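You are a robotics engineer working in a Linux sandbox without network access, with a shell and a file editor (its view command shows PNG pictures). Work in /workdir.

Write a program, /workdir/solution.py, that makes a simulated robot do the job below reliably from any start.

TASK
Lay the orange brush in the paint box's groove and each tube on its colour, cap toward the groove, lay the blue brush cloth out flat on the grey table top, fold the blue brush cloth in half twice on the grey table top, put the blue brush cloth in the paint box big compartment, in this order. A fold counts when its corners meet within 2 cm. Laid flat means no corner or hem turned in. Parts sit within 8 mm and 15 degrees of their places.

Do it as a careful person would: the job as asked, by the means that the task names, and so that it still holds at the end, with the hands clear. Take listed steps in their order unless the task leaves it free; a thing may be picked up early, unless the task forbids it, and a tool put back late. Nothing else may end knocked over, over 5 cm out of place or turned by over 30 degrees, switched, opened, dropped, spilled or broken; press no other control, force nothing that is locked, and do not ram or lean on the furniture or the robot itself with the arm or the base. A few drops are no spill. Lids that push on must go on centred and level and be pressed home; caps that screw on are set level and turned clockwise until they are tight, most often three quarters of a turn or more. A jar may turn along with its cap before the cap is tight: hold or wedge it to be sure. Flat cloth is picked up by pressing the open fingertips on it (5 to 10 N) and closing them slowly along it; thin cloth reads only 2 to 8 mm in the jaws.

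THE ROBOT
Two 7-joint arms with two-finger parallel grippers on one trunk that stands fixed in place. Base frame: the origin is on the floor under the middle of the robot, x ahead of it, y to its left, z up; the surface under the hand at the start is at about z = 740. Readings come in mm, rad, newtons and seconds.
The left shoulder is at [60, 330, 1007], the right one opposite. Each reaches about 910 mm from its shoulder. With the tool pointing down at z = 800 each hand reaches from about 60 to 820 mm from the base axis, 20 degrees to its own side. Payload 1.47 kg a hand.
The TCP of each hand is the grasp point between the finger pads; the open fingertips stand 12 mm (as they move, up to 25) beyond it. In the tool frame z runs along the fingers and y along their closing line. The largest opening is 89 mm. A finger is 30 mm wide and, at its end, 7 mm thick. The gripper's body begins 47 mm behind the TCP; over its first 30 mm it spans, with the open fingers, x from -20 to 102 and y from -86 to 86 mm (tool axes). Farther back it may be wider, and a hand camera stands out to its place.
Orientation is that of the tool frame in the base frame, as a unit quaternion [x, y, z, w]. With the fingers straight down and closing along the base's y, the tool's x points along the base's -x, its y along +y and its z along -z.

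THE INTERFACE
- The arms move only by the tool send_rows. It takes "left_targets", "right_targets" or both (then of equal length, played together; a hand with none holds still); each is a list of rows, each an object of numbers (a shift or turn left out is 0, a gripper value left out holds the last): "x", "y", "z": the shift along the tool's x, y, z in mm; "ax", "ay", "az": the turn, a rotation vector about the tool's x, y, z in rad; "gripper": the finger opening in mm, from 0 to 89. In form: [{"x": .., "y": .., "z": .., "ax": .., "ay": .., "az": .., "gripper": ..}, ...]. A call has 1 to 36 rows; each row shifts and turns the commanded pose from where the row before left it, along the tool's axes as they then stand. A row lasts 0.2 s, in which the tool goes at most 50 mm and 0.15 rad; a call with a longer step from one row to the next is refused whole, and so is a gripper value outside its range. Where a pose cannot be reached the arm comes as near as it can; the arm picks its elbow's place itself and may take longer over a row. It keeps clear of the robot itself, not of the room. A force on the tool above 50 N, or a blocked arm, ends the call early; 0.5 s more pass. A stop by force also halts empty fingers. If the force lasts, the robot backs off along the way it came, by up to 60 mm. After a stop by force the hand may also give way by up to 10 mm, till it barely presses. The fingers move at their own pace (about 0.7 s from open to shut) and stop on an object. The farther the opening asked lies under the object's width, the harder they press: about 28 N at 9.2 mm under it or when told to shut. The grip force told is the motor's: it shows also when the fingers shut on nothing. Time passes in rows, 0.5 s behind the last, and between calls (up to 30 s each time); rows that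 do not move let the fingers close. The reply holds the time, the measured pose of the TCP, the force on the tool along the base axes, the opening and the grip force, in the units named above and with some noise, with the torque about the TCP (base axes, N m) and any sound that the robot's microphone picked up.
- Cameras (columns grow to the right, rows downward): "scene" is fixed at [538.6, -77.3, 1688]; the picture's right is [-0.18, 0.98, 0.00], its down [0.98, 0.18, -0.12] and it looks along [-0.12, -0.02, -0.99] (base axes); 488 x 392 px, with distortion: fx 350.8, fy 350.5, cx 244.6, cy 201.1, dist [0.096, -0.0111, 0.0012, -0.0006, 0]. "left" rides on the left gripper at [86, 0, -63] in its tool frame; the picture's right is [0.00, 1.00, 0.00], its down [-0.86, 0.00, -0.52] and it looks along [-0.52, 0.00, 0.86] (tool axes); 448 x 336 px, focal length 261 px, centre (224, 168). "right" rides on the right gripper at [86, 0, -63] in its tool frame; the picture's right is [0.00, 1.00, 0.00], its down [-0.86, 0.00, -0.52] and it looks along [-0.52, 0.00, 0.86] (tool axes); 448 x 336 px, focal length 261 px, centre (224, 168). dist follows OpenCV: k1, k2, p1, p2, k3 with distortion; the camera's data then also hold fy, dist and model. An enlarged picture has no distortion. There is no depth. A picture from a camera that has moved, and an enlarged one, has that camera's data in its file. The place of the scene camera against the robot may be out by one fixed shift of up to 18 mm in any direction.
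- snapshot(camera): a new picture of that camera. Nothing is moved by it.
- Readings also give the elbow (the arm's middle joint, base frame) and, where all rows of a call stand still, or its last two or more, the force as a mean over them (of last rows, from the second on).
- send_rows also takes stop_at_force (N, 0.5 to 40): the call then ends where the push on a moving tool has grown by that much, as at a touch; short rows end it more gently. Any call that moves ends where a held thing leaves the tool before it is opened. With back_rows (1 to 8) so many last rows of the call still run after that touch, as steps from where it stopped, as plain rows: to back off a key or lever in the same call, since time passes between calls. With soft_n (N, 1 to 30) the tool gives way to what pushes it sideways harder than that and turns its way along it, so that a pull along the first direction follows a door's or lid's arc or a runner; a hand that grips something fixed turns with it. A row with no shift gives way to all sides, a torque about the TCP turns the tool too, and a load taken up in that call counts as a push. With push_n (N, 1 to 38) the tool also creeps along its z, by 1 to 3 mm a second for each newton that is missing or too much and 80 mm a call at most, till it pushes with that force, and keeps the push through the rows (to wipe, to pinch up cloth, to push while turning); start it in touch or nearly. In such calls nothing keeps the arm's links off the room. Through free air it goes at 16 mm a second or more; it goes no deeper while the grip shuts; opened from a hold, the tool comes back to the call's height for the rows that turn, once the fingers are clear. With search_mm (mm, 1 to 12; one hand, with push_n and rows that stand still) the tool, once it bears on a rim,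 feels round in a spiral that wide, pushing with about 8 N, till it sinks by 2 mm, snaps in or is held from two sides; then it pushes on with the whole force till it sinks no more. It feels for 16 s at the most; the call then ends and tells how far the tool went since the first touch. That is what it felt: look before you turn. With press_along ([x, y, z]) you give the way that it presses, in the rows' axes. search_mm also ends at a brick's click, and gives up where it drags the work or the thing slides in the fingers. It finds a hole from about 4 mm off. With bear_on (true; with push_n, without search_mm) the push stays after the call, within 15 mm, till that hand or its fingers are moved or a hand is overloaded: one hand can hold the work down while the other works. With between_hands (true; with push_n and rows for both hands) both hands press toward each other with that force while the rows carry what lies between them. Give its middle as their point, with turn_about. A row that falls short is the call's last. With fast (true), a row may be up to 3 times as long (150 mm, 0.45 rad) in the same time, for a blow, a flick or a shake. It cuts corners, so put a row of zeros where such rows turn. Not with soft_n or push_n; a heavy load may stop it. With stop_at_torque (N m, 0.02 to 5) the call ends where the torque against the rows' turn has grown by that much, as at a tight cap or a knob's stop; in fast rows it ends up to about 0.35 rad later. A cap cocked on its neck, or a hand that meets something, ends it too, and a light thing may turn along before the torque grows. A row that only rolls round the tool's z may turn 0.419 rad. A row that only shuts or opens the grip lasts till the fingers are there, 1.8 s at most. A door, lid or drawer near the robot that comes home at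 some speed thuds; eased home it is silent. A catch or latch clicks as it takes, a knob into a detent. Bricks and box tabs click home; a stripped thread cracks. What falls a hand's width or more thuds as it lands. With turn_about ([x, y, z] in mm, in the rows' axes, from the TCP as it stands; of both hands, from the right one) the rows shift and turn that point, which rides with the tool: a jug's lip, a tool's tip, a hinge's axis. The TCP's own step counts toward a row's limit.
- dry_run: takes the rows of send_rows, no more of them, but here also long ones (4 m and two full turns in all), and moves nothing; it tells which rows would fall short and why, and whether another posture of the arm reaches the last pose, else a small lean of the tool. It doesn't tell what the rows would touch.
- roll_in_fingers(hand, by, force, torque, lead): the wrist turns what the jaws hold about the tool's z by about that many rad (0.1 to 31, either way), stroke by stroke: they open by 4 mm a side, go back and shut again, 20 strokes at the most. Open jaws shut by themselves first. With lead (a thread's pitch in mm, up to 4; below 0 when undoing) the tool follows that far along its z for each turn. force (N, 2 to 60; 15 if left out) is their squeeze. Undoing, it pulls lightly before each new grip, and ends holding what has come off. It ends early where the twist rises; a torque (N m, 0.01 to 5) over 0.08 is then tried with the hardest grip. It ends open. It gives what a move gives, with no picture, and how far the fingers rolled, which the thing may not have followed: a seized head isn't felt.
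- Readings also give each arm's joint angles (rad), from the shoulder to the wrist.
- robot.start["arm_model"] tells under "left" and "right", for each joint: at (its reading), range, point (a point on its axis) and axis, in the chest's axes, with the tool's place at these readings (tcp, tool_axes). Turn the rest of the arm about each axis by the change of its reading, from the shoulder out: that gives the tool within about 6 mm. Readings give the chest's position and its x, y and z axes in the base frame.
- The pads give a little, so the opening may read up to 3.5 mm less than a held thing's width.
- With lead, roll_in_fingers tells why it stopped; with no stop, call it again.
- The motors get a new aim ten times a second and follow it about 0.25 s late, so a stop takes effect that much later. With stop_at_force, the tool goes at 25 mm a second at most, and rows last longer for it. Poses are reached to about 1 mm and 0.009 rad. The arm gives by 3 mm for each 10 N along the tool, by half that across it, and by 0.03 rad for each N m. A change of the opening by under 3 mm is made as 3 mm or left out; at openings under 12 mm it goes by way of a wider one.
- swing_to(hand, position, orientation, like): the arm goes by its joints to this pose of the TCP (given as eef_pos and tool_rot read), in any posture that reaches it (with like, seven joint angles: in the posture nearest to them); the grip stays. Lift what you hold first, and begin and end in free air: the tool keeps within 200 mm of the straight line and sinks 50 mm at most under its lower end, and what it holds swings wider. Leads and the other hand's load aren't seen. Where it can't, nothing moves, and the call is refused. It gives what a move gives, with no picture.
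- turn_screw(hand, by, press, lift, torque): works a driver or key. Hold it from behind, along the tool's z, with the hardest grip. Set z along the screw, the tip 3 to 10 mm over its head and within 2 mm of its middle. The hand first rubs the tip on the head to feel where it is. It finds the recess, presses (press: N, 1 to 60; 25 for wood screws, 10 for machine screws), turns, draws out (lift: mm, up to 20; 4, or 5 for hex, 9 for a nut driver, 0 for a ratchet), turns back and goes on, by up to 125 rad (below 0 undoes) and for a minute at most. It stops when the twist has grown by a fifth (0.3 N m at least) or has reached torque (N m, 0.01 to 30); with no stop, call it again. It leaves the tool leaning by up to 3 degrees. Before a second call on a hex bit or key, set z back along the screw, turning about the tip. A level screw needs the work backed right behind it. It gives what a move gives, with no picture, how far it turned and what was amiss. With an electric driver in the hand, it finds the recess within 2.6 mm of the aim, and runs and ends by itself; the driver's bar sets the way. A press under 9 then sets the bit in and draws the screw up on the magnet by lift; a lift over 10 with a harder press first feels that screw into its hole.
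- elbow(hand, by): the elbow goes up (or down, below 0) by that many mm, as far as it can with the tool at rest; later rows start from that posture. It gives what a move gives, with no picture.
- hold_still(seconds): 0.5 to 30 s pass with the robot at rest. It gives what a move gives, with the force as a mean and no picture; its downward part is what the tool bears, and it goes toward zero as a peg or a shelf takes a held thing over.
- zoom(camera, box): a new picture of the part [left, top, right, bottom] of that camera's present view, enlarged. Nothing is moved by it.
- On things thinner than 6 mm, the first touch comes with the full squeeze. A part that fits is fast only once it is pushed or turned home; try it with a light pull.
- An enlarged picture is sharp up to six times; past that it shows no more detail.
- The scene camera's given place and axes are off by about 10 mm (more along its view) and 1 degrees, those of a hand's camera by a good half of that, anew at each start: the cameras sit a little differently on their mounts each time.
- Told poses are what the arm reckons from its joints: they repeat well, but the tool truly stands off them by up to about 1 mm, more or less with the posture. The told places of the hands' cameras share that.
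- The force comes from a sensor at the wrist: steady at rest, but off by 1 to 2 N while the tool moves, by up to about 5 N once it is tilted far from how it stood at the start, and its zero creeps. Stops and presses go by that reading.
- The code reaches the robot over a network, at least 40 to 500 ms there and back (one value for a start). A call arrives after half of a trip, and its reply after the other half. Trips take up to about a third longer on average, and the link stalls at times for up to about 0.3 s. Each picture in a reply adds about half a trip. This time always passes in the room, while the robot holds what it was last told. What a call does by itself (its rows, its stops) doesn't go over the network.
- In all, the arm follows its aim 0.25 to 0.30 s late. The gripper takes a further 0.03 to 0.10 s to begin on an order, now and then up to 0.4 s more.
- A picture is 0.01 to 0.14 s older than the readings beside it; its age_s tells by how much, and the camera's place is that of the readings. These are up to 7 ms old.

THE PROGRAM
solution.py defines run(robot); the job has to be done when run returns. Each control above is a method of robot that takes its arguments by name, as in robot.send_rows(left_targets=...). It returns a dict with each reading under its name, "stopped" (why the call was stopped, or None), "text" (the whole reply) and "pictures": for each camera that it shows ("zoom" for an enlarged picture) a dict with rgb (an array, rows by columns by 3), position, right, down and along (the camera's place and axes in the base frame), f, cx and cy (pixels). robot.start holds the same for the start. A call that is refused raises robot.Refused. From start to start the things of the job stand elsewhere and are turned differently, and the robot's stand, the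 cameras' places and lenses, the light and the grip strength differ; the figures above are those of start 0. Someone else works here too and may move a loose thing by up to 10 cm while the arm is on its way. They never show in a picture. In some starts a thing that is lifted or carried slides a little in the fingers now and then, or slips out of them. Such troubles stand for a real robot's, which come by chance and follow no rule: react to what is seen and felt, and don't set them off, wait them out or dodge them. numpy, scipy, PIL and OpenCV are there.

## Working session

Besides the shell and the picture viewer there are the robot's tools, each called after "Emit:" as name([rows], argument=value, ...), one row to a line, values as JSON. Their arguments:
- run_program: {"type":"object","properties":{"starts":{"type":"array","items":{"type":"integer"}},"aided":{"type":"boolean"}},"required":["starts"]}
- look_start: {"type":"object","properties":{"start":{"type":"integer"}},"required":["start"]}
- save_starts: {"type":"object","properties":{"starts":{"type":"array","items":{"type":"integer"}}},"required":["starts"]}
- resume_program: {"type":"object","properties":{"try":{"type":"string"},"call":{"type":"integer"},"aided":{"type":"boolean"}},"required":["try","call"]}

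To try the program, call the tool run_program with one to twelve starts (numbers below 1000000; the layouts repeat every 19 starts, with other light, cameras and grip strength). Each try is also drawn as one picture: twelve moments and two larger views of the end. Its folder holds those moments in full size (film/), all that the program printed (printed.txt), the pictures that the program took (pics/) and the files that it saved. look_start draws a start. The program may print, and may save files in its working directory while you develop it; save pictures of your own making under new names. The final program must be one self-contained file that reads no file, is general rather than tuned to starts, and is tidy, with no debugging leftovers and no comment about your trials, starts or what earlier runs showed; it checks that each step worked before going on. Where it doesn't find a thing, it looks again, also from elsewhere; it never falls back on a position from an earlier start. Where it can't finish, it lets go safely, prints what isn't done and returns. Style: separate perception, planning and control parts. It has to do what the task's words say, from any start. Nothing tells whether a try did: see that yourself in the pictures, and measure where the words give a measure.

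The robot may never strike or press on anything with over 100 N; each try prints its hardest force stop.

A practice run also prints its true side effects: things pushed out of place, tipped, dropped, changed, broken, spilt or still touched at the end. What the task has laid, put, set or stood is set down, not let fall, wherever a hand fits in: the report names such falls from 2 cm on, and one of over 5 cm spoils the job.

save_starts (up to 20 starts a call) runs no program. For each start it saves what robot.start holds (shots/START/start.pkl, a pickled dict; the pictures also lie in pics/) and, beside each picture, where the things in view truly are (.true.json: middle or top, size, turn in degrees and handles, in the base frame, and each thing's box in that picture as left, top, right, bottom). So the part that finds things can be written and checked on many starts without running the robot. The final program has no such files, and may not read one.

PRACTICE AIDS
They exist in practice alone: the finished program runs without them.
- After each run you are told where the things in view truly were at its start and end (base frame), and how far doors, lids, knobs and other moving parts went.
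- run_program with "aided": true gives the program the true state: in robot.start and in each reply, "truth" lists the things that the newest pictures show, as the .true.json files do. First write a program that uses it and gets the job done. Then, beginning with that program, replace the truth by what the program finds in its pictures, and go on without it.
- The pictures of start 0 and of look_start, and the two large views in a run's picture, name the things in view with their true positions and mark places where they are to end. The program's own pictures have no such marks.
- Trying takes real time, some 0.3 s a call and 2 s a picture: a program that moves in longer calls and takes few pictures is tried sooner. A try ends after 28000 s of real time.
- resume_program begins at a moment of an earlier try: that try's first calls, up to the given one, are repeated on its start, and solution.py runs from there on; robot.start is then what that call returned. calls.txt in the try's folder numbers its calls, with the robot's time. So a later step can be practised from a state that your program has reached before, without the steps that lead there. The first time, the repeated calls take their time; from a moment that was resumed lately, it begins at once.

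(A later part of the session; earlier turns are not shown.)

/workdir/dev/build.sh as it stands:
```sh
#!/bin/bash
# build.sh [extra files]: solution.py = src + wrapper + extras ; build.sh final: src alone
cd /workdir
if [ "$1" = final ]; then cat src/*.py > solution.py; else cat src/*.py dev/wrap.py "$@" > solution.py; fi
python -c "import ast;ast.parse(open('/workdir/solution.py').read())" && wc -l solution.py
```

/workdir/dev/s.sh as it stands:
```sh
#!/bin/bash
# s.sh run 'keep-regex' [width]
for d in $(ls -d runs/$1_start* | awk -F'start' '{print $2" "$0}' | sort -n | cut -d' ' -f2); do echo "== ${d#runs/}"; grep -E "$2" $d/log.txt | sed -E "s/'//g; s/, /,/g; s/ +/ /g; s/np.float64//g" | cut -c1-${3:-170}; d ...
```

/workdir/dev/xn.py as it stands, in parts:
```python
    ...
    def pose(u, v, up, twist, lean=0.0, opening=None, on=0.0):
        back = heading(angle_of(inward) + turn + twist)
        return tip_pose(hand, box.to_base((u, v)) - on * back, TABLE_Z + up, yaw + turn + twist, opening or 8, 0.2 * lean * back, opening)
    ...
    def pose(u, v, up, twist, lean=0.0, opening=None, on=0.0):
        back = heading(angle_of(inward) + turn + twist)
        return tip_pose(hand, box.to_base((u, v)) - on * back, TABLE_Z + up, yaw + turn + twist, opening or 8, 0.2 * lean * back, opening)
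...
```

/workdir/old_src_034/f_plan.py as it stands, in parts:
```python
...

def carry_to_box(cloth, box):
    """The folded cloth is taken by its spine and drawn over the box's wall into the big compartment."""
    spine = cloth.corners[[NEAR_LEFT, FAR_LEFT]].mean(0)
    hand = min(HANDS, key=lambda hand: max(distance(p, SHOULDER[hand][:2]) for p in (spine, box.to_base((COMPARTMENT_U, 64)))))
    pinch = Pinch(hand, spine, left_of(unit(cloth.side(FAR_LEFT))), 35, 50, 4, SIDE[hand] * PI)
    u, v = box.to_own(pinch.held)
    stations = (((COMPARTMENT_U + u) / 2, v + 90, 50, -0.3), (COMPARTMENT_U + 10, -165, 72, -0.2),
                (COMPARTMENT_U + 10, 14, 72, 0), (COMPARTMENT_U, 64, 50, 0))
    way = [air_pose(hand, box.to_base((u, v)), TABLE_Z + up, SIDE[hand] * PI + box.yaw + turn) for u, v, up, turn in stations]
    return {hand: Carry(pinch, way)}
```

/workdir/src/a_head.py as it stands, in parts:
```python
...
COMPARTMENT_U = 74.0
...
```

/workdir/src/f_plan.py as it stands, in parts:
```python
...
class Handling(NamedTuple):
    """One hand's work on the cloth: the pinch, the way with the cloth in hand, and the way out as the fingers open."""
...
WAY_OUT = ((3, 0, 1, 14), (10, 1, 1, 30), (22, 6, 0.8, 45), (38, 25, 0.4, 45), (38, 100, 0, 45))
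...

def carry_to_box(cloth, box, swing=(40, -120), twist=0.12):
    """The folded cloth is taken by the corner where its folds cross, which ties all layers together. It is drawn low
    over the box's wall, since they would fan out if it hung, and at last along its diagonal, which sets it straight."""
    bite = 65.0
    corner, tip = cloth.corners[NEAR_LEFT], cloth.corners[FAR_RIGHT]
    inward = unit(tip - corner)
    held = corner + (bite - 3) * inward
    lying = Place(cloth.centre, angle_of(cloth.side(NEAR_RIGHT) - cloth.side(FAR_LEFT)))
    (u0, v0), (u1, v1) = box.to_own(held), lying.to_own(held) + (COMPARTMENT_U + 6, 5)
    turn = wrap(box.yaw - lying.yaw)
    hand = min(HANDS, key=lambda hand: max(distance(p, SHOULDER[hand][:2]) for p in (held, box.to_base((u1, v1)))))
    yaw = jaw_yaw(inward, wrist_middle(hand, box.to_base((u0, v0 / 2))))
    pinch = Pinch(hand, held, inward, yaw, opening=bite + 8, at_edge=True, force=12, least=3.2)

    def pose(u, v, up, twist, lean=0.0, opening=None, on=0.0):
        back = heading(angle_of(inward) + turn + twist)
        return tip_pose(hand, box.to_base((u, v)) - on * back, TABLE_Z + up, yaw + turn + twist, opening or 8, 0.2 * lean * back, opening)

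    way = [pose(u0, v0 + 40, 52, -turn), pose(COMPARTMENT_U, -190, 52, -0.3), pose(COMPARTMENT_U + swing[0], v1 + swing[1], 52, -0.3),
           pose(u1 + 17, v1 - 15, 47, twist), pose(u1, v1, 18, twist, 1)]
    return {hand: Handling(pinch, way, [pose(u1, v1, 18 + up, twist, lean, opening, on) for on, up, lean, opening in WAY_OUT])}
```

```bash
cd /workdir && python - <<'EOF'
import re
p='src/f_plan.py'
s=open(p).read()
s=s.replace("def carry_to_box(cloth, box, swing=(40, -120), twist=0.12):","def carry_to_box(cloth, box):")
s=s.replace("""pose(COMPARTMENT_U + swing[0], v1 + swing[1], 52, -0.3),
           pose(u1 + 17, v1 - 15, 47, twist), pose(u1, v1, 18, twist, 1)]
    return {hand: Handling(pinch, way, [pose(u1, v1, 18 + up, twist, lean, opening, on) for on, up, lean, opening in WAY_OUT])}""",
"""pose(COMPARTMENT_U + 40, v1 - 120, 52, -0.3),
           pose(u1 + 17, v1 - 15, 47, 0.12), pose(u1, v1, 18, 0.12, 1)]
    return {hand: Handling(pinch, way, [pose(u1, v1, 18 + up, 0.12, lean, opening, on) for on, up, lean, opening in WAY_OUT])}""")
open(p,'w').write(s)
EOF
tail -25 src/f_plan.py; cat dev/wrap.py; cat dev/x12.py; cat dev/xn.py; cat dev/cs.py; cat dev/cv.py
```

```text
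    return {"right": Handling(pinch, [pose(start + share * (end - start), up, share) for share, up in arc],
                              [pose(end + on * inward, up, share, opening) for on, up, share, opening in out])}


def carry_to_box(cloth, box):
    """The folded cloth is taken by the corner where its folds cross, which ties all layers together. It is drawn low
    over the box's wall, since they would fan out if it hung, and at last along its diagonal, which sets it straight."""
    bite = 65.0
    corner, tip = cloth.corners[NEAR_LEFT], cloth.corners[FAR_RIGHT]
    inward = unit(tip - corner)
    held = corner + (bite - 3) * inward
    lying = Place(cloth.centre, angle_of(cloth.side(NEAR_RIGHT) - cloth.side(FAR_LEFT)))
    (u0, v0), (u1, v1) = box.to_own(held), lying.to_own(held) + (COMPARTMENT_U + 6, 5)
    turn = wrap(box.yaw - lying.yaw)
    hand = min(HANDS, key=lambda hand: max(distance(p, SHOULDER[hand][:2]) for p in (held, box.to_base((u1, v1)))))
    yaw = jaw_yaw(inward, wrist_middle(hand, box.to_base((u0, v0 / 2))))
    pinch = Pinch(hand, held, inward, yaw, opening=bite + 8, at_edge=True, force=12, least=3.2)

    def pose(u, v, up, twist, lean=0.0, opening=None, on=0.0):
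        back = heading(angle_of(inward) + turn + twist)
        return tip_pose(hand, box.to_base((u, v)) - on * back, TABLE_Z + up, yaw + turn + twist, opening or 8, 0.2 * lean * back, opening)

    way = [pose(u0, v0 + 40, 52, -turn), pose(COMPARTMENT_U, -190, 52, -0.3), pose(COMPARTMENT_U + 40, v1 - 120, 52, -0.3),
           pose(u1 + 17, v1 - 15, 47, 0.12), pose(u1, v1, 18, 0.12, 1)]
    return {hand: Handling(pinch, way, [pose(u1, v1, 18 + up, 0.12, lean, opening, on) for on, up, lean, opening in WAY_OUT])}


# ---------------- development wrapper ----------------
import pickle, sys, traceback, time
np.set_printoptions(precision=1, suppress=True, linewidth=220)
_log = open('log.txt', 'w')
def print(*a):
    _log.write(' '.join(map(str, a)) + '\n'); _log.flush()
def _stack():
    f = sys._getframe(2); names = []
    while f and len(names) < 6:
        if not f.f_code.co_name.startswith(('_', '<')): names.append(f.f_code.co_name)
        f = f.f_back
    return names
class Spy:
    def __init__(s, r): s.r = r; s.start = r.start; s.Refused = r.Refused; s.n = 0; s.truth = None; s.t = 0
    def __getattr__(s, name):
        def call(**kw):
            r = getattr(s.r, name)(**kw); s.n += 1; st = _stack(); s.t = r.get('time_s', s.t)
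            if name in ('snapshot', 'zoom'):
                pic = r['pictures']['zoom' if name == 'zoom' else kw['camera']]; s.truth = r.get('truth')
                tag = '-'.join([n for n in st if n not in ('look', 'look_down', 'look_round', 'run', 'main', 'call')][:3])
                pickle.dump(dict(pic=pic, truth=s.truth, mounts=JOB[0].eyes.mounts, balances=JOB[0].eyes.balances), open(f"p{s.n:03d}_{kw['camera']}_{tag}.pkl", 'wb'))
                print(f'[{s.n}] PIC', kw['camera'], tag)
            elif name == 'send_rows':
                hs = [h for h in HANDS if h + '_targets' in kw]
                print(f"[{s.n}] t={s.t} {'/'.join(st[1:4])}", *[f"{h[0]} {r[h+'_eef_pos']} F={r[h+'_wrist_force']} o={r[h+'_opening']} j={np.round(r[h+'_joint angles'][:3],1)}" for h in hs])
                if r['stopped']: print('   STOP', r['stopped'][:140])
                for l in r['text'].split('\n'):
                    if 'short' in l or 'sound' in l.lower(): print('   SHORT', l[:200])
            else: print(f'[{s.n}] SWING', name, kw.get('hand'), st[1:5], r[kw['hand'] + '_joint angles'], r['stopped'])
            return r
        return call
JOB = []; SPY = []
_init = Job.__init__
def _job_init(self, robot):
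    _init(self, robot); JOB.append(self)
Job.__init__ = _job_init
def _true(name):
    for t in SPY[0].truth or []:
        if t['name'] == name: return t
_fc = find_cloth
def find_cloth(view, *a, **k):
    c = _fc(view, *a, **k); t = _true('blue brush cloth')
    if c is not None:
        print('CLOTH', c.corners.round().astype(int).tolist(), 'len', c.lengths, 'gaps', c.gaps, 'area', round(c.area / np.prod(CLOTH_SIDES), 3), c.whole)
    if t:
        C = np.array(t['own_corners'])
        print('TRUE ', C.astype(int).tolist(), t['top_z'], t['lies_open'], {f'{i}{j}': (round(distance(C[i, :2], C[j, :2])), round(distance(C[i], C[j]))) for i in range(4) for j in range(i + 1, 4) if distance(C[i], C[j]) < 100})
    return c
_cal = calibrate
def calibrate(*a):
    r = _cal(*a); print('CAL', r[0].xy, round(math.degrees(r[0].yaw), 2), round(r[2], 2)); return r
_hc = Arms.has_cloth
def _has(self, p):
    for h in p: print('PINCH', h, 0, self.opening(h))
    return _hc(self, p)
Arms.has_cloth = _has
_st = Cloth.still_there
def _still(self, v, *a, **k):
    r = _st(self, v, *a, **k)
    if not r: print('NOTE not still there', v.camera)
    return r
Cloth.still_there = _still
_cp = confirm_part
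def confirm_part(v, n, p):
    r = _cp(v, n, p)
    if r is None: print('NOTE unconfirmed', n)
    return r
_sl = Job.see_layout
def _see_layout(self, *a, **k):
    L = _sl(self, *a, **k); out = []
    for n, p in self.parts.items():
        t = _true('orange brush' if n == BRUSH else n + ' small tube')
        out.append(f"{n}:{p.xy.round().astype(int).tolist()},{math.degrees(wrap(p.yaw)):.0f}" + (f" e{(p.xy - t['centre'][:2]).round().astype(int).tolist()}" if t else ''))
    print('LAYOUT', self.box.xy, f'{math.degrees(self.box.yaw):.1f}', ' '.join(out).replace(', ', ','))
    return L
Job.see_layout = _see_layout
_run = run
def run(robot):
    spy = Spy(robot); SPY.append(spy)
    try: globals().get('experiment', _run)(spy)
    except Exception: print('CRASH', traceback.format_exc())
    print('END t', spy.t)
VARIANTS = [dict(swing=(45, -45)), dict(swing=(62, -65))]
def experiment(robot):
    job = Job(robot); job.survey(); job.uncover(); job.stow_parts(); job.lay_flat(); job.fold(first_fold, 1, (30, 0))
    job.fold(second_fold, 2, (0, -70)); rep(job, 'f2 {}')
    put(job, **VARIANTS[int(round(robot.start['left_eef_pos'][0] * 10)) % len(VARIANTS)]); job.see_layout(); job.arms.clear()
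def quad_idx(C):
    C = np.array(C, float)[:, :2]; o = np.argsort(C[:, 0]); return np.r_[o[:2][np.argsort(-C[o[:2], 1])], o[2:][np.argsort(C[o[2:], 1])]]
def resume(robot):
    job = setup(robot); v = job.eyes.look('right'); job.cloth = find_cloth(v, v.position[:2], 400); return job
def rep(job, tag):
    t = _true('blue brush cloth'); C = np.array(t['own_corners'], float); C = C[np.argsort(C[:, 2], kind='stable')]
    print('RES', tag, *[','.join(str(int(x)) for x in (p - C[0]).round()) for p in C[1:]], f'max {max(distance(a, b) for a in C for b in C):.0f}', 'len', job.cloth.lengths.round().astype(int).tolist(), 'top', t['top_z'], t['lies_open'])
def put(job, **k):
    job.see_box(); job.handle_cloth(lambda c: carry_to_box(c, job.box, **k)); job.see_cloth("left", job.box.to_base((COMPARTMENT_U, 0))); rep(job, f'box {k}')
    print('RES in', (job.box.to_own(job.cloth.corners) - (COMPARTMENT_U, 0)).round().astype(int).tolist())
def fold2(job, **k):
    job.handle_cloth(second_fold); job.see_cloth("right", job.cloth.centre - (0, 70)); rep(job, f'f2 {k}')
def sh(job, tag, h):
    job.eyes.look(h); t = _true('blue brush cloth')
    if t is None: job.eyes.look('scene'); t = _true('blue brush cloth')
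    if t is None: print('RES', tag, 'none'); return
    C = np.array(t['own_corners'], float)
    if not hasattr(job, 'order'): job.order = np.argsort(C[:, 2], kind='stable')
    C = C[job.order]
    print('RES', tag, f'o{job.arms.opening(h):.1f}', *[','.join(str(int(x)) for x in (p - C[0]).round()) for p in C[1:]], f'm{max(distance(a, b) for a in C for b in C):.0f}')
def drag(job, h, hem, inward, bite, gap, force, stations, near_yaw, out=None, step=14):
    """stations: (u, v, up, turn, lean) of the held point, u from the compartment's middle"""
    A = job.arms; held = hem + inward * (bite - 3); p = Pinch(h, held, inward, jaw_yaw(inward, near_yaw), bite + gap, True, force, 1.0)
    A.hover({h: p.pose(p.opening).at_height(HOVER_Z, p.opening)}); sh(job, 'pre', h); A.pinch({h: p}, 0); sh(job, 'up', h)
    u0, v0 = job.box.to_own(held) - (COMPARTMENT_U, 0)
    def P(u, v, up, turn=0.0, lean=0.0, opening=None, on=0.0):
        d = heading(angle_of(inward) + turn)
        return tip_pose(h, job.box.to_base((COMPARTMENT_U + u, v)) - d * on, TABLE_Z + up, p.yaw + turn, opening or 8, d * lean, opening)
    S = stations(u0, v0)
    for k, s in enumerate(S):
        A.go(h, P(*s), step=step); sh(job, f's{k}', h)
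    u, v, up, turn, lean = S[-1]
    out = out or ((3, 0, 1, 14), (10, 1, 1, 30), (22, 6, 0.8, 45), (36, 25, 0.4, 45), (36, 100, 0, 45))
    A.go(h, *[P(u, v, up + z, turn, lean * l, o, on) for on, z, l, o in out], step=12)
    job.see_cloth("left", job.box.to_base((COMPARTMENT_U, 0))); sh(job, f'end {job.cloth.lengths.round().astype(int).tolist()}', 'left')
def spine(job, along=0.5): c = job.cloth; return c.corners[FAR_LEFT] + c.side(FAR_LEFT) * along, left_of(unit(c.side(FAR_LEFT)))
def spine_drag(job, bite, gap, force, up, along=0.5, h='right', **k):
    drag(job, h, *spine(job, along), bite, gap, force, lambda u, v: [(u * 0.7, v + 60, up, 0, 0), (0, -190, up, 0, 0), (0, -60, up, 0, 0), (0, 85 - bite, up, 0, 0), (0, 115 - bite, 18, 0, 0.2)], SIDE[h] * PI, **k)

def stepwise(job, work, step=14, outstep=12):
    (h, w), = work.items(); A = job.arms
    A.hover({h: w.pinch.pose(w.pinch.opening).at_height(HOVER_Z, OPEN)}, twist=0.9); sh(job, 'pre', h)
    A.pinch({h: w.pinch}, 0); sh(job, 'up', h)
    for k, p in enumerate(w.way): A.go(h, p, step=step); sh(job, f'w{k}', h)
    for k, ps in enumerate((w.out[:2], w.out[2:])): A.go(h, *ps, step=outstep); sh(job, f'o{k}', h)
    job.see_cloth("left", job.box.to_base((COMPARTMENT_U, 0))); rep(job, 'box {}')
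    print('RES in', (job.box.to_own(job.cloth.corners) - (COMPARTMENT_U, 0)).round().astype(int).tolist())

def peek(job, xy, tag, hand='right', yaw=0.0, lean=0.45, dist=150):
    """oblique close picture of a table point; camera comes from the side opposite to heading(yaw)"""
    pose = Pose((0, 0, 0), wrist_yaw(hand, xy, yaw), heading(yaw) * lean, OPEN)
    along = pose.axes @ np.array([-0.52, 0, 0.86]); up = pose.axes @ np.array([0.86, 0, 0.52])
    pose.p = at(xy, TABLE_Z + 5) - dist * unit(along + 0.25 * up) - pose.axes @ CAMERA_IN_TOOL
    if pose.p[2] < TABLE_Z + 60: print('RES low', pose.p); pose.p[2] = TABLE_Z + 60
    job.arms.hover({hand: pose}); v = job.eyes.look(hand); cv2.imwrite(f'peek_{tag}.png', v.pic['rgb'][..., ::-1])
    t = _true('blue brush cloth'); print('RES peek', tag, t and t['top_z'])
def pat(job, xy, force=8, hand='right', yaw=-PI):
    A = job.arms; A.hover({hand: air_pose(hand, xy, HOVER_Z, yaw, 0)})
    A.go(hand, tip_pose(hand, xy, TABLE_Z + 35, yaw, 0, opening=0), step=25); A.go(hand, tip_pose(hand, xy, TABLE_Z + 6, yaw, 0, opening=0), step=8)
    A.grip([hand], [0] * 8, push_n=force); A.go(hand, A.aims[hand].raised(30), A.aims[hand].raised(90), step=12)
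def spy_zoom(job, xy, tag, half=62):
    if not hasattr(job, 'sv'): job.sv = job.eyes.look('scene')
    c, r = job.sv.project(at(xy, TABLE_Z)); W, H = job.sv.rgb.shape[1::-1]
    z = job.arms.robot.zoom(camera='scene', box=[int(max(c - half, 0)), int(max(r - half, 0)), int(min(c + half, W)), int(min(r + half, H))])['pictures']['zoom']
    v = View('scene', z); P = at(grid(np.arange(xy[0] + 150, xy[0] - 120, -1), np.arange(xy[1] + 135, xy[1] - 135, -1)), 750).reshape(270, 270, 3); uv = v.project(P).astype(np.float32)
    cv2.imwrite(f'peek_{tag}.png', np.clip(cv2.remap(v.rgb, uv[..., 0], uv[..., 1], cv2.INTER_CUBIC), 0, 255).astype(np.uint8)[..., ::-1])
def carry3(cloth, box, stations, bite=65.0):
    corner, tip = cloth.corners[NEAR_LEFT], cloth.corners[FAR_RIGHT]
    inward = unit(tip - corner); held = corner + (bite - 3) * inward
    lying = Place(cloth.centre, angle_of(cloth.side(NEAR_RIGHT) - cloth.side(FAR_LEFT)))
    (u0, v0), (u1, v1) = box.to_own(held), lying.to_own(held) + (COMPARTMENT_U + 6, 5)
    turn = wrap(box.yaw - lying.yaw)
    hand = min(HANDS, key=lambda hand: max(distance(p, SHOULDER[hand][:2]) for p in (held, box.to_base((u1, v1)))))
    yaw = jaw_yaw(inward, wrist_middle(hand, box.to_base((u0, v0 / 2))))
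    pinch = Pinch(hand, held, inward, yaw, opening=bite + 8, at_edge=True, force=12, least=3.2)
    def pose(u, v, up, twist, lean=0.0, opening=None, on=0.0):
        back = heading(angle_of(inward) + turn + twist)
        return tip_pose(hand, box.to_base((u, v)) - on * back, TABLE_Z + up, yaw + turn + twist, opening or 8, 0.2 * lean * back, opening)
    S = stations(u0, v0, u1, v1); u, v, z, tw, _ = S[-1]
    return {hand: Handling(pinch, [pose(*s) for s in S], [pose(u, v, z + up, tw, lean, opening, on) for on, up, lean, opening in WAY_OUT])}
def watched(job, work, step=14):
    (h, w), = work.items(); A = job.arms
    A.hover({h: w.pinch.pose(w.pinch.opening).at_height(HOVER_Z, OPEN)}, twist=0.9)
    A.pinch({h: w.pinch}, 0)
    for k, p in enumerate(w.way):
        A.go(h, p, step=step); spy_zoom(job, p.p[:2] + (20, -60), f'{k}'); t = _true('blue brush cloth')
        if t: print('RES', f'w{k}', round(math.degrees(angle_of(np.mean(t['own_corners'], 0)[:2] - p.p[:2])) + 40))
    A.go(h, *w.out, step=12)
    c = job.see_cloth("left", job.box.to_base((COMPARTMENT_U, 0))); rep(job, 'box {}'); spy_zoom(job, c.centre - (15, 0), 'z')
    print('RES in', (job.box.to_own(job.cloth.corners) - (COMPARTMENT_U, 0)).round().astype(int).tolist())
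def carry4(cloth, box, stations, bite=65.0):
    corner, tip = cloth.corners[NEAR_LEFT], cloth.corners[FAR_RIGHT]
    inward = unit(tip - corner); held = corner + (bite - 3) * inward
    lying = Place(cloth.centre, angle_of(cloth.side(NEAR_RIGHT) - cloth.side(FAR_LEFT)))
    (u0, v0), (u1, v1) = box.to_own(held), (COMPARTMENT_U, 0) - left_of(lying.to_own(held))
    turn = wrap(box.yaw - lying.yaw)
    hand = min(HANDS, key=lambda hand: max(distance(p, SHOULDER[hand][:2]) for p in (held, box.to_base((u1, v1)))))
    yaw = jaw_yaw(inward, wrist_middle(hand, box.to_base((u0, v0 / 2))) + PI / 4)
    pinch = Pinch(hand, held, inward, yaw, opening=bite + 8, at_edge=True, force=12, least=3.2)
    def pose(u, v, up, twist, lean=0.0, opening=None, on=0.0):
        back = heading(angle_of(inward) + turn + twist)
        return tip_pose(hand, box.to_base((u, v)) - on * back, TABLE_Z + up, yaw + turn + twist, opening or 8, 0.2 * lean * back, opening)
    S = stations(u0, v0, u1, v1); u, v, z, tw, _ = S[-1]
    return {hand: Handling(pinch, [pose(*s) for s in S], [pose(u, v, z + up, tw, lean, opening, on) for on, up, lean, opening in WAY_OUT])}
def rep_in(job):
    C = job.box.to_own(job.cloth.corners) - (COMPARTMENT_U, 0); print('RES in', C.round().astype(int).tolist())
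# carry summary
import sys,glob,re,math,ast
import numpy as np
for pre in sys.argv[1:]:
  for d in sorted(glob.glob(f'runs/{pre}_start*'),key=lambda d:int(d.split('start')[1])):
    t=open(d+'/log.txt').read()
    m=re.search(r'RES box (\{.*\}) (.*) max (\d+) len (\[.*\]) top (\S+)',t)
    if not m: continue
    f=re.search(r'RES f2 \{.*\} (.*) max (\d+)',t); C=np.array(ast.literal_eval(re.search(r'RES in (.*)',t)[1]),float)
    ax=C[2]+C[3]-C[0]-C[1]; ay=C[0]+C[3]-C[1]-C[2]
    p=re.findall(r'PINCH (\w)\w+ 0 (\S+)',t)[-1]
    print(d[5:],p[0],p[1],m[1].replace("'",""),'f2',f[1] if f else '','->',m[2],'m'+m[3],f'rot {math.degrees(math.atan2(ax[1],ax[0])):.0f}/{math.degrees(math.atan2(-ay[0],ay[1])):.0f}','c',C.mean(0).round().astype(int).tolist(),'top',m[5])
import sys,glob,pickle
exec(''.join(open(f).read() for f in sorted(glob.glob('src/[a-e]_*.py'))))
from PIL import Image
def loadv(f):
    D=pickle.load(open(f,'rb')); cam=f.split('/')[-1].split('_')[1]
    return View(cam,D['pic'],D['mounts'][cam],D['balances'][cam]),D['truth']
def top(v,c,hx,hy,res=1.0,z=743,gain=True):
    xs=np.arange(c[0]+hx,c[0]-hx,-res); ys=np.arange(c[1]+hy,c[1]-hy,-res)
    P=at(grid(xs,ys),z).reshape(len(xs),len(ys),3); uv=v.project(P).astype(np.float32)
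    im=cv2.remap(v.rgb,uv[...,0],uv[...,1],cv2.INTER_CUBIC)
    return np.ascontiguousarray(np.clip(im,0,255).astype(np.uint8)),lambda p:(int((c[1]+hy-p[1])/res),int((c[0]+hx-p[0])/res))
def sheet(ims,cols,out='v/a.png'):
    h=min(i.shape[0] for i in ims); w=min(i.shape[1] for i in ims); ims=[i[:h,:w] for i in ims]
    while len(ims)%cols: ims.append(ims[0]*0)
    Image.fromarray(np.vstack([np.hstack(ims[i:i+cols]) for i in range(0,len(ims),cols)])).save(out)
def runs(pre): return sorted(glob.glob(f'runs/{pre}_start*'),key=lambda d:int(d.split('start')[1]))
if __name__=='__main__':
    # cv.py run glob index cols hx hy res
    pre,g,k,cols,hx,hy,res=sys.argv[1:8]; ims=[]
    for d in runs(pre):
        fs=sorted(glob.glob(d+'/p*_'+g+'.pkl'))
        try: f=fs[int(k)]
        except IndexError: continue
        v,T=loadv(f); t=[x for x in T or [] if x['name']=='blue brush cloth']; c=find_cloth(v,v.position[:2],400)
        if c is None: continue
        im,px=top(v,c.centre,int(hx),int(hy),float(res))
        for p in c.corners: cv2.circle(im,px(p),2,(255,0,255),-1)
        for i,p in enumerate(t[0]['own_corners'] if t else []): cv2.circle(im,px(p),2,[(255,0,0),(0,160,0),(255,255,0),(0,0,0)][i],-1)
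        cv2.putText(im,d.split('start')[1],(3,12),0,0.45,(255,0,255)); ims.append(im)
    sheet(ims,int(cols))
```

```bash
cd /workdir && dev/build.sh && cat dev/r.sh dev/end.py
```

```text
1667 solution.py
#!/bin/bash
dev/s.sh $1 "${2:-RES|PINCH|CRASH|STOP|SHORT|Error}" ${3:-110} | tr '\n' ' ' | sed -E 's/== [0-9]+_start/\n/g; s/PINCH (left|right) [0-9] /o/g; s/RES//g; s/ +/ /g'; echo
# end.py run: top views of the box at the end
import sys; pre=sys.argv[1]; sys.argv=['x']
exec(open('dev/cv.py').read().replace("__main__","no"))
import re
ims=[]
for d in runs(pre):
    fs=sorted(glob.glob(d+'/p*_left_see_*.pkl')); fs=[f for f in fs if 'see_box' in f]
    if not fs: continue
    v,T=loadv(fs[-1]); m=re.findall(r'LAYOUT \[ *([\d.]+) +([\d.]+)',open(d+'/log.txt').read())
    if not m: continue
    im,px=top(v,np.array(m[-1],float),195,150,1.0,z=755); cv2.putText(im,d.split('start')[1],(3,12),0,0.45,(255,0,255)); ims.append(im)
sheet(ims,5 if len(ims)<=10 else 6)
```

Emit:
run_program(starts=[324,325,326,327,328,329,330,331])

```text
start 324: the program ran to its end; ended at 545 s after 200 calls; force stops 0; side effects: none; picture: runs/048_start324/film.png
truly, at the start (base frame, mm): white small tube middle [548.0, 246.0, 754.0], turned -90.0 degrees; yellow small tube middle [444.0, 114.0, 754.0], turned 90.0 degrees; red small tube middle [548.0, 114.0, 754.0], turned 90.0 degrees; green small tube middle [444.0, 246.0, 754.0], turned -90.0 degrees; blue small tube middle [496.0, 114.0, 754.0], turned 90.0 degrees; black small tube middle [496.0, 246.0, 754.0], turned -90.0 degrees; orange brush middle [589.0, 180.0, 752.0], turned -90.0 degrees; blue brush cloth middle [754.0, 210.0, 745.0], its own corners [[567.0, 351.0, 741.0], [580.0, 63.0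, 752.0], [932.0, 63.0, 741.0], [928.0, 365.0, 741.0]], 100% lying open; grey table top top [572.0, -270.0, 740.0], turned 90.0 degrees; paint box big compartment top [512.0, 180.0, 746.0], turned -90.0 degrees; paint box middle [438.0, 180.0, 753.0], turned -90.0 degrees; canvas key middle [493.0, 419.0, 759.0], turned -180.0 degrees; canvas key middle [441.0, 419.0, 759.0], turned -180.0 degrees; canvas key middle [389.0, 419.0, 759.0], turned -180.0 degrees; canvas key middle [337.0, 419.0, 759.0], turned -180.0 degrees; key rest middle [415.0, 455.0, 748.0], turned -90.0 degrees
truly, at the end (base frame, mm): white small tube middle [325.0, 283.0, 754.0], turned -4.0 degrees; yellow small tube middle [324.0, 242.0, 754.0], turned -1.0 degrees; red small tube middle [325.0, 200.0, 754.0], turned -1.0 degrees; green small tube middle [325.0, 159.0, 754.0], turned 0.0 degrees; blue small tube middle [325.0, 116.0, 754.0], turned 3.0 degrees; black small tube middle [324.0, 76.0, 754.0], turned 6.0 degrees; orange brush middle [398.0, 178.0, 752.0], turned -90.0 degrees; blue brush cloth middle [513.0, 172.0, 751.0], its own corners [[590.0, 91.0, 753.0], [591.0, 94.0, 747.0], [590.0, 92.0, 749.0], [584.0, 87.0, 750.0]], 27% lying open; grey table top top [572.0, -270.0, 740.0], turned 90.0 degrees; paint box big compartment top [512.0, 180.0, 746.0], turned -90.0 degrees; canvas key middle [337.0, 499.0, 759.0], turned 180.0 degrees; canvas key middle [389.0, 499.0, 759.0], turned 180.0 degrees; canvas key middle [441.0, 499.0, 759.0], turned 180.0 degrees; folded t-shirt middle [385.0, -693.0, 771.0], turned -89.0 degrees; canvas key middle [337.0, 419.0, 759.0], turned -180.0 degrees; canvas key middle [389.0, 419.0, 759.0], turned -180.0 degrees

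start 325: the program ran to its end; ended at 450 s after 192 calls; force stops 0; side effects: none; picture: runs/048_start325/film.png
truly, at the start (base frame, mm): white small tube middle [548.0, 246.0, 754.0], turned -90.0 degrees; yellow small tube middle [444.0, 114.0, 754.0], turned 90.0 degrees; red small tube middle [548.0, 114.0, 754.0], turned 90.0 degrees; green small tube middle [444.0, 246.0, 754.0], turned -90.0 degrees; blue small tube middle [496.0, 114.0, 754.0], turned 90.0 degrees; black small tube middle [496.0, 246.0, 754.0], turned -90.0 degrees; orange brush middle [589.0, 180.0, 752.0], turned -90.0 degrees; blue brush cloth middle [725.0, 129.0, 746.0], its own corners [[531.0, 264.0, 764.0], [553.0, -23.0, 741.0], [915.0, -2.0, 741.0], [882.0, 299.0, 741.0]], 100% lying open; grey table top top [573.0, -270.0, 740.0], turned 90.0 degrees; paint box big compartment top [512.0, 180.0, 746.0], turned -90.0 degrees; paint box middle [438.0, 180.0, 753.0], turned -90.0 degrees; canvas key middle [389.0, 419.0, 759.0], turned -180.0 degrees; canvas key middle [441.0, 419.0, 759.0], turned -180.0 degrees; canvas key middle [337.0, 419.0, 759.0], turned -180.0 degrees; canvas key middle [493.0, 419.0, 759.0], turned -180.0 degrees; key rest middle [415.0, 455.0, 748.0], turned -90.0 degrees
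truly, at the end (base frame, mm): white small tube middle [324.0, 283.0, 754.0], turned -6.0 degrees; yellow small tube middle [322.0, 243.0, 754.0], turned -5.0 degrees; red small tube middle [325.0, 202.0, 754.0], turned 1.0 degrees; green small tube middle [326.0, 160.0, 754.0], turned 0.0 degrees; blue small tube middle [323.0, 116.0, 754.0], turned 0.0 degrees; black small tube middle [325.0, 76.0, 754.0], turned 3.0 degrees; orange brush middle [398.0, 178.0, 752.0], turned -90.0 degrees; blue brush cloth middle [511.0, 182.0, 751.0], its own corners [[587.0, 106.0, 752.0], [594.0, 104.0, 747.0], [592.0, 104.0, 749.0], [585.0, 102.0, 750.0]], 27% lying open; grey table top top [573.0, -270.0, 740.0], turned 90.0 degrees; paint box big compartment top [512.0, 180.0, 746.0], turned -90.0 degrees; canvas key middle [337.0, 499.0, 759.0], turned 180.0 degrees; canvas key middle [389.0, 499.0, 759.0], turned 180.0 degrees; canvas key middle [441.0, 499.0, 759.0], turned 180.0 degrees; folded t-shirt middle [385.0, -693.0, 771.0], turned -89.0 degrees; canvas key middle [337.0, 419.0, 759.0], turned -180.0 degrees; canvas key middle [389.0, 419.0, 759.0], turned -180.0 degrees

start 326: the program ran to its end; ended at 485 s after 186 calls; force stops 0; side effects: none; picture: runs/048_start326/film.png
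truly, at the start (base frame, mm): white small tube middle [548.0, 296.0, 754.0], turned -90.0 degrees; yellow small tube middle [444.0, 164.0, 754.0], turned 90.0 degrees; red small tube middle [548.0, 165.0, 754.0], turned 90.0 degrees; green small tube middle [444.0, 296.0, 754.0], turned -90.0 degrees; blue small tube middle [496.0, 164.0, 754.0], turned 90.0 degrees; black small tube middle [496.0, 296.0, 754.0], turned -90.0 degrees; orange brush middle [589.0, 231.0, 752.0], turned -90.0 degrees; blue brush cloth middle [763.0, 214.0, 745.0], its own corners [[576.0, 348.0, 747.0], [597.0, 60.0, 741.0], [928.0, 82.0, 741.0], [923.0, 381.0, 741.0]], 99% lying open; grey table top top [573.0, -220.0, 740.0], turned 90.0 degrees; paint box big compartment top [512.0, 230.0, 746.0], turned -90.0 degrees; canvas key middle [493.0, 469.0, 759.0], turned -180.0 degrees; canvas key middle [441.0, 469.0, 759.0], turned -180.0 degrees; canvas key middle [389.0, 469.0, 759.0], turned -180.0 degrees; key rest middle [415.0, 505.0, 748.0], turned -90.0 degrees; canvas key middle [493.0, 549.0, 759.0], turned -180.0 degrees; canvas key middle [441.0, 549.0, 759.0], turned -180.0 degrees
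truly, at the end (base frame, mm): white small tube middle [322.0, 335.0, 754.0], turned -3.0 degrees; yellow small tube middle [322.0, 294.0, 754.0], turned 1.0 degrees; red small tube middle [324.0, 251.0, 754.0], turned 0.0 degrees; green small tube middle [325.0, 210.0, 754.0], turned 2.0 degrees; blue small tube middle [323.0, 162.0, 754.0], turned -1.0 degrees; black small tube middle [326.0, 124.0, 754.0], turned 5.0 degrees; orange brush middle [397.0, 228.0, 752.0], turned -90.0 degrees; blue brush cloth middle [514.0, 222.0, 751.0], its own corners [[586.0, 140.0, 752.0], [590.0, 140.0, 747.0], [588.0, 141.0, 749.0], [582.0, 134.0, 750.0]], 27% lying open; grey table top top [573.0, -220.0, 740.0], turned 90.0 degrees; paint box big compartment top [512.0, 230.0, 746.0], turned -90.0 degrees; canvas key middle [337.0, 549.0, 759.0], turned -180.0 degrees; canvas key middle [389.0, 549.0, 759.0], turned -180.0 degrees; folded t-shirt middle [385.0, -643.0, 771.0], turned -89.0 degrees; canvas key middle [337.0, 469.0, 759.0], turned -180.0 degrees; canvas key middle [389.0, 469.0, 759.0], turned -180.0 degrees; canvas key middle [441.0, 549.0, 759.0], turned -180.0 degrees

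start 327: the program ran to its end; ended at 486 s after 189 calls; force stops 0; side effects: none; picture: runs/048_start327/film.png
truly, at the start (base frame, mm): white small tube middle [548.0, 246.0, 754.0], turned -90.0 degrees; yellow small tube middle [444.0, 114.0, 754.0], turned 90.0 degrees; red small tube middle [548.0, 115.0, 754.0], turned 90.0 degrees; green small tube middle [444.0, 246.0, 754.0], turned -90.0 degrees; blue small tube middle [496.0, 114.0, 754.0], turned 90.0 degrees; black small tube middle [496.0, 246.0, 754.0], turned -90.0 degrees; blue brush cloth middle [736.0, 174.0, 746.0], its own corners [[571.0, 346.0, 761.0], [543.0, 53.0, 766.0], [896.0, 6.0, 741.0], [926.0, 307.0, 741.0]], 100% lying open; grey table top top [573.0, -270.0, 740.0], turned 90.0 degrees; paint box big compartment top [512.0, 180.0, 746.0], turned -90.0 degrees; canvas key middle [493.0, 419.0, 759.0], turned -180.0 degrees; canvas key middle [441.0, 419.0, 759.0], turned -180.0 degrees; canvas key middle [389.0, 419.0, 759.0], turned -180.0 degrees; canvas key middle [493.0, 499.0, 759.0], turned -180.0 degrees; canvas key middle [441.0, 499.0, 759.0], turned -180.0 degrees; key rest middle [415.0, 455.0, 748.0], turned -90.0 degrees; canvas key middle [389.0, 499.0, 759.0], turned -180.0 degrees
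truly, at the end (base frame, mm): white small tube middle [324.0, 286.0, 754.0], turned -3.0 degrees; yellow small tube middle [324.0, 245.0, 754.0], turned 0.0 degrees; red small tube middle [324.0, 201.0, 754.0], turned 1.0 degrees; green small tube middle [323.0, 158.0, 754.0], turned 0.0 degrees; blue small tube middle [324.0, 114.0, 754.0], turned -1.0 degrees; black small tube middle [326.0, 76.0, 754.0], turned 5.0 degrees; orange brush middle [398.0, 175.0, 752.0], turned -90.0 degrees; blue brush cloth middle [507.0, 182.0, 752.0], its own corners [[582.0, 98.0, 752.0], [578.0, 99.0, 747.0], [577.0, 100.0, 749.0], [578.0, 94.0, 750.0]], 26% lying open; grey table top top [573.0, -270.0, 740.0], turned 90.0 degrees; paint box big compartment top [512.0, 180.0, 746.0], turned -90.0 degrees; canvas key middle [337.0, 499.0, 759.0], turned -180.0 degrees; canvas key middle [389.0, 499.0, 759.0], turned -180.0 degrees; folded t-shirt middle [385.0, -693.0, 771.0], turned -89.0 degrees; canvas key middle [441.0, 499.0, 759.0], turned -180.0 degrees; canvas key middle [337.0, 419.0, 759.0], turned -180.0 degrees; canvas key middle [389.0, 419.0, 759.0], turned -180.0 degrees

start 328: the program ran to its end; ended at 403 s after 166 calls; force stops 0; side effects: none; picture: runs/048_start328/film.png
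truly, at the start (base frame, mm): white small tube middle [548.0, 246.0, 754.0], turned -90.0 degrees; yellow small tube middle [444.0, 114.0, 754.0], turned 90.0 degrees; red small tube middle [548.0, 114.0, 754.0], turned 90.0 degrees; green small tube middle [444.0, 246.0, 754.0], turned -90.0 degrees; blue small tube middle [496.0, 114.0, 754.0], turned 90.0 degrees; black small tube middle [496.0, 246.0, 754.0], turned -90.0 degrees; orange brush middle [589.0, 180.0, 752.0], turned -90.0 degrees; blue brush cloth middle [746.0, 185.0, 745.0], its own corners [[542.0, 306.0, 762.0], [589.0, 16.0, 757.0], [943.0, 65.0, 741.0], [894.0, 364.0, 741.0]], 100% lying open; grey table top top [572.0, -270.0, 740.0], turned 90.0 degrees; paint box big compartment top [512.0, 180.0, 746.0], turned -90.0 degrees; canvas key middle [493.0, 419.0, 759.0], turned -180.0 degrees; canvas key middle [441.0, 419.0, 759.0], turned -180.0 degrees; canvas key middle [389.0, 419.0, 759.0], turned -180.0 degrees; paint box middle [438.0, 180.0, 753.0], turned -90.0 degrees; key rest middle [415.0, 455.0, 748.0], turned -90.0 degrees; canvas key middle [337.0, 419.0, 759.0], turned -180.0 degrees
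truly, at the end (base frame, mm): white small tube middle [323.0, 286.0, 754.0], turned -3.0 degrees; yellow small tube middle [324.0, 244.0, 754.0], turned -1.0 degrees; red small tube middle [324.0, 202.0, 754.0], turned 0.0 degrees; green small tube middle [324.0, 159.0, 754.0], turned 0.0 degrees; blue small tube middle [323.0, 115.0, 754.0], turned 1.0 degrees; black small tube middle [324.0, 76.0, 754.0], turned 4.0 degrees; orange brush middle [398.0, 179.0, 752.0], turned -90.0 degrees; blue brush cloth middle [493.0, -206.0, 747.0], its own corners [[604.0, -121.0, 741.0], [572.0, -294.0, 741.0], [574.0, -295.0, 743.0], [516.0, -205.0, 744.0]], 32% lying open; grey table top top [572.0, -270.0, 740.0], turned 90.0 degrees; paint box big compartment top [512.0, 180.0, 746.0], turned -90.0 degrees; canvas key middle [337.0, 499.0, 759.0], turned 180.0 degrees; canvas key middle [389.0, 499.0, 759.0], turned 180.0 degrees; folded t-shirt middle [385.0, -693.0, 771.0], turned -89.0 degrees; canvas key middle [441.0, 499.0, 759.0], turned 180.0 degrees; canvas key middle [337.0, 419.0, 759.0], turned -180.0 degrees; canvas key middle [389.0, 419.0, 759.0], turned -180.0 degrees

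start 329: the program ran to its end; ended at 462 s after 183 calls; force stops 0; side effects: none; picture: runs/048_start329/film.png
truly, at the start (base frame, mm): white small tube middle [548.0, 246.0, 754.0], turned -90.0 degrees; yellow small tube middle [444.0, 114.0, 754.0], turned 90.0 degrees; red small tube middle [548.0, 114.0, 754.0], turned 90.0 degrees; green small tube middle [444.0, 246.0, 754.0], turned -90.0 degrees; blue small tube middle [496.0, 114.0, 754.0], turned 90.0 degrees; black small tube middle [496.0, 246.0, 754.0], turned -90.0 degrees; blue brush cloth middle [738.0, 120.0, 745.0], its own corners [[575.0, 291.0, 748.0], [542.0, 3.0, 741.0], [900.0, -44.0, 741.0], [925.0, 257.0, 741.0]], 100% lying open; grey table top top [573.0, -270.0, 740.0], turned 90.0 degrees; paint box big compartment top [512.0, 180.0, 746.0], turned -90.0 degrees; long stretcher bar middle [275.0, 760.0, 757.0], turned 90.0 degrees; canvas key middle [337.0, 499.0, 759.0], turned 180.0 degrees; canvas key middle [389.0, 499.0, 759.0], turned 180.0 degrees; canvas key middle [441.0, 499.0, 759.0], turned 180.0 degrees; canvas key middle [337.0, 419.0, 759.0], turned -180.0 degrees; key rest middle [415.0, 455.0, 748.0], turned -90.0 degrees; canvas key middle [493.0, 499.0, 759.0], turned 180.0 degrees
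truly, at the end (base frame, mm): white small tube middle [328.0, 286.0, 754.0], turned -4.0 degrees; yellow small tube middle [323.0, 245.0, 754.0], turned 0.0 degrees; red small tube middle [324.0, 202.0, 754.0], turned -1.0 degrees; green small tube middle [325.0, 159.0, 754.0], turned -1.0 degrees; blue small tube middle [324.0, 114.0, 754.0], turned 1.0 degrees; black small tube middle [325.0, 75.0, 754.0], turned 4.0 degrees; orange brush middle [398.0, 178.0, 752.0], turned -90.0 degrees; blue brush cloth middle [513.0, 178.0, 751.0], its own corners [[582.0, 100.0, 753.0], [592.0, 96.0, 747.0], [589.0, 98.0, 749.0], [585.0, 97.0, 750.0]], 26% lying open; grey table top top [573.0, -270.0, 740.0], turned 90.0 degrees; paint box big compartment top [512.0, 180.0, 746.0], turned -90.0 degrees; canvas key middle [337.0, 499.0, 759.0], turned 180.0 degrees; canvas key middle [389.0, 499.0, 759.0], turned 180.0 degrees; folded t-shirt middle [385.0, -693.0, 771.0], turned -89.0 degrees; canvas key middle [441.0, 499.0, 759.0], turned 180.0 degrees; canvas key middle [337.0, 419.0, 759.0], turned -180.0 degrees; canvas key middle [389.0, 419.0, 759.0], turned -180.0 degrees

start 330: the program ran to its end; ended at 436 s after 184 calls; force stops 0; side effects: none; picture: runs/048_start330/film.png
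truly, at the start (base frame, mm): white small tube middle [548.0, 246.0, 754.0], turned -90.0 degrees; yellow small tube middle [444.0, 114.0, 754.0], turned 90.0 degrees; red small tube middle [548.0, 114.0, 754.0], turned 90.0 degrees; green small tube middle [444.0, 246.0, 754.0], turned -90.0 degrees; blue small tube middle [496.0, 114.0, 754.0], turned 90.0 degrees; black small tube middle [496.0, 246.0, 754.0], turned -90.0 degrees; orange brush middle [589.0, 180.0, 752.0], turned -90.0 degrees; blue brush cloth middle [762.0, 202.0, 745.0], its own corners [[553.0, 308.0, 766.0], [617.0, 20.0, 754.0], [949.0, 104.0, 762.0], [902.0, 383.0, 741.0]], 98% lying open; grey table top top [572.0, -270.0, 740.0], turned 90.0 degrees; paint box big compartment top [512.0, 180.0, 746.0], turned -90.0 degrees; canvas key middle [493.0, 419.0, 759.0], turned -180.0 degrees; canvas key middle [441.0, 419.0, 759.0], turned -180.0 degrees; canvas key middle [389.0, 419.0, 759.0], turned -180.0 degrees; canvas key middle [493.0, 499.0, 759.0], turned 180.0 degrees; key rest middle [415.0, 455.0, 748.0], turned -90.0 degrees; canvas key middle [441.0, 499.0, 759.0], turned 180.0 degrees
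truly, at the end (base frame, mm): white small tube middle [324.0, 284.0, 754.0], turned -4.0 degrees; yellow small tube middle [323.0, 243.0, 754.0], turned 0.0 degrees; red small tube middle [324.0, 201.0, 754.0], turned 0.0 degrees; green small tube middle [324.0, 157.0, 754.0], turned 1.0 degrees; blue small tube middle [323.0, 117.0, 754.0], turned 3.0 degrees; black small tube middle [325.0, 76.0, 754.0], turned 6.0 degrees; orange brush middle [397.0, 178.0, 752.0], turned -90.0 degrees; blue brush cloth middle [513.0, 185.0, 751.0], its own corners [[594.0, 111.0, 753.0], [591.0, 105.0, 747.0], [591.0, 107.0, 749.0], [586.0, 106.0, 750.0]], 27% lying open; grey table top top [572.0, -270.0, 740.0], turned 90.0 degrees; paint box big compartment top [512.0, 180.0, 746.0], turned -90.0 degrees; canvas key middle [337.0, 499.0, 759.0], turned 180.0 degrees; canvas key middle [389.0, 499.0, 759.0], turned 180.0 degrees; folded t-shirt middle [385.0, -693.0, 771.0], turned -89.0 degrees; canvas key middle [441.0, 499.0, 759.0], turned 180.0 degrees; canvas key middle [337.0, 419.0, 759.0], turned -180.0 degrees; canvas key middle [389.0, 419.0, 759.0], turned -180.0 degrees

start 331: the program ran to its end; ended at 445 s after 186 calls; force stops 0; side effects: none; picture: runs/048_start331/film.png
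truly, at the start (base frame, mm): white small tube middle [548.0, 296.0, 754.0], turned -90.0 degrees; yellow small tube middle [444.0, 164.0, 754.0], turned 90.0 degrees; red small tube middle [548.0, 165.0, 754.0], turned 90.0 degrees; green small tube middle [444.0, 296.0, 754.0], turned -90.0 degrees; blue small tube middle [496.0, 164.0, 754.0], turned 90.0 degrees; black small tube middle [496.0, 296.0, 754.0], turned -90.0 degrees; orange brush middle [589.0, 231.0, 752.0], turned -90.0 degrees; blue brush cloth middle [721.0, 164.0, 746.0], its own corners [[532.0, 304.0, 771.0], [544.0, 17.0, 741.0], [907.0, 26.0, 741.0], [884.0, 328.0, 741.0]], 100% lying open; grey table top top [573.0, -220.0, 740.0], turned 90.0 degrees; paint box big compartment top [512.0, 230.0, 746.0], turned -90.0 degrees; canvas key middle [493.0, 469.0, 759.0], turned -180.0 degrees; canvas key middle [441.0, 469.0, 759.0], turned -180.0 degrees; canvas key middle [493.0, 549.0, 759.0], turned -180.0 degrees; canvas key middle [389.0, 469.0, 759.0], turned -180.0 degrees; canvas key middle [441.0, 549.0, 759.0], turned -180.0 degrees; key rest middle [415.0, 505.0, 748.0], turned -90.0 degrees
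truly, at the end (base frame, mm): white small tube middle [324.0, 334.0, 754.0], turned -4.0 degrees; yellow small tube middle [324.0, 296.0, 754.0], turned 2.0 degrees; red small tube middle [323.0, 252.0, 754.0], turned 0.0 degrees; green small tube middle [326.0, 207.0, 754.0], turned 0.0 degrees; blue small tube middle [324.0, 165.0, 754.0], turned 0.0 degrees; black small tube middle [327.0, 125.0, 754.0], turned 4.0 degrees; orange brush middle [398.0, 227.0, 752.0], turned -90.0 degrees; blue brush cloth middle [524.0, 231.0, 752.0], its own corners [[609.0, 168.0, 764.0], [609.0, 164.0, 753.0], [609.0, 161.0, 758.0], [606.0, 160.0, 758.0]], 25% lying open; grey table top top [573.0, -220.0, 740.0], turned 90.0 degrees; paint box big compartment top [512.0, 230.0, 746.0], turned -90.0 degrees; canvas key middle [337.0, 549.0, 759.0], turned -180.0 degrees; canvas key middle [389.0, 549.0, 759.0], turned -180.0 degrees; folded t-shirt middle [385.0, -643.0, 771.0], turned -89.0 degrees; canvas key middle [337.0, 469.0, 759.0], turned -180.0 degrees; canvas key middle [389.0, 469.0, 759.0], turned -180.0 degrees; canvas key middle [441.0, 549.0, 759.0], turned -180.0 degrees
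```

```bash
cd /workdir && dev/r.sh 048 'NOTE|CRASH|Stopped|Done|STOP|PINCH'; grep -E 'CLOTH|PINCH|PIC|NOTE|Stopped' runs/048_start328/log.txt | tail -22; python dev/cv.py 048 'right_see_cloth-fold*' 1 4 125 115 0.7; cp v/a.png v/b.png; python dev/end.py 048
```

```text
324 NOTE unconfirmed black STOP stopped in row 3 (left hand): the held thing left the tool; the commanded pose is now the measured one o2.3 o2.3 o6.4 o9.7 Done. 
325 STOP stopped in row 6 (left hand): the force on the tool changed by as much as was asked; the commanded pose o2.4 o2.4 o6.4 o4.0 Done. 
326 o2.5 o2.9 o6.1 o8.6 Done. 
327 NOTE not still there left STOP stopped in row 6 (left hand): the force on the tool changed by as much as was asked; the commanded pose o2.4 o2.4 o5.3 o4.1 Done. 
328 o2.3 o2.3 o13.3 Stopped: the fold has not come out true. Not done: folding it in half again; putting the cloth in the big comp 
329 o2.8 o2.8 o6.5 o4.3 Done. 
330 STOP stopped in row 6 (left hand): the force on the tool changed by as much as was asked; the commanded pose o2.4 o2.4 o6.3 o3.8 Done. 
331 STOP stopped in row 6 (left hand): the force on the tool changed by as much as was asked; the commanded pose o2.4 o2.4 o5.9 o9.7 Done. 
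[95] PIC left see_box-see_layout-stow_parts
[97] PIC left transfer-stow_parts
[107] PIC left see_box-see_layout-stow_parts
[109] PIC left transfer-stow_parts
[119] PIC left see_box-see_layout-stow_parts
[121] PIC left see_cloth-lay_flat
CLOTH [[667, 240], [659, -64], [933, -61], [931, 227]] len [304.7 273.9 288.1 264.8] gaps [4.1 2.6 2.3 1.9] area 0.701 True
[124] PIC left reach_cloth-slide_cloth-lay_flat
[125] PIC right reach_cloth-slide_cloth-lay_flat
[133] PIC right see_cloth-lay_flat
CLOTH [[279, 2], [280, -301], [643, -299], [643, 3]] len [302.7 363.4 301.8 364.1] gaps [4.7 2.8 3.7 3.2] area 0.961 True
[138] PIC left reach_cloth-handle_cloth-fold
[139] PIC right reach_cloth-handle_cloth-fold
PINCH left 0 2.3
PINCH right 0 2.3
[154] PIC right see_cloth-fold
CLOTH [[388, -6], [390, -306], [573, -300], [565, 6]] len [300.1 182.9 306.  177.5] gaps [3.2 4.6 2.2 0.9] area 0.489 True
[156] PIC right reach_cloth-handle_cloth-fold
PINCH right 0 13.3
[165] PIC right see_cloth-fold
CLOTH [[404, -151], [391, -304], [573, -295], [593, -89]] len [154.  181.9 206.3 198.1] gaps [ 1.   6.   2.3 15.4] area 0.293 True
Stopped: the fold has not come out true. Not done: folding it in half again; putting the cloth in the big compartment; making sure that the brush and the tubes are still in their places.
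```

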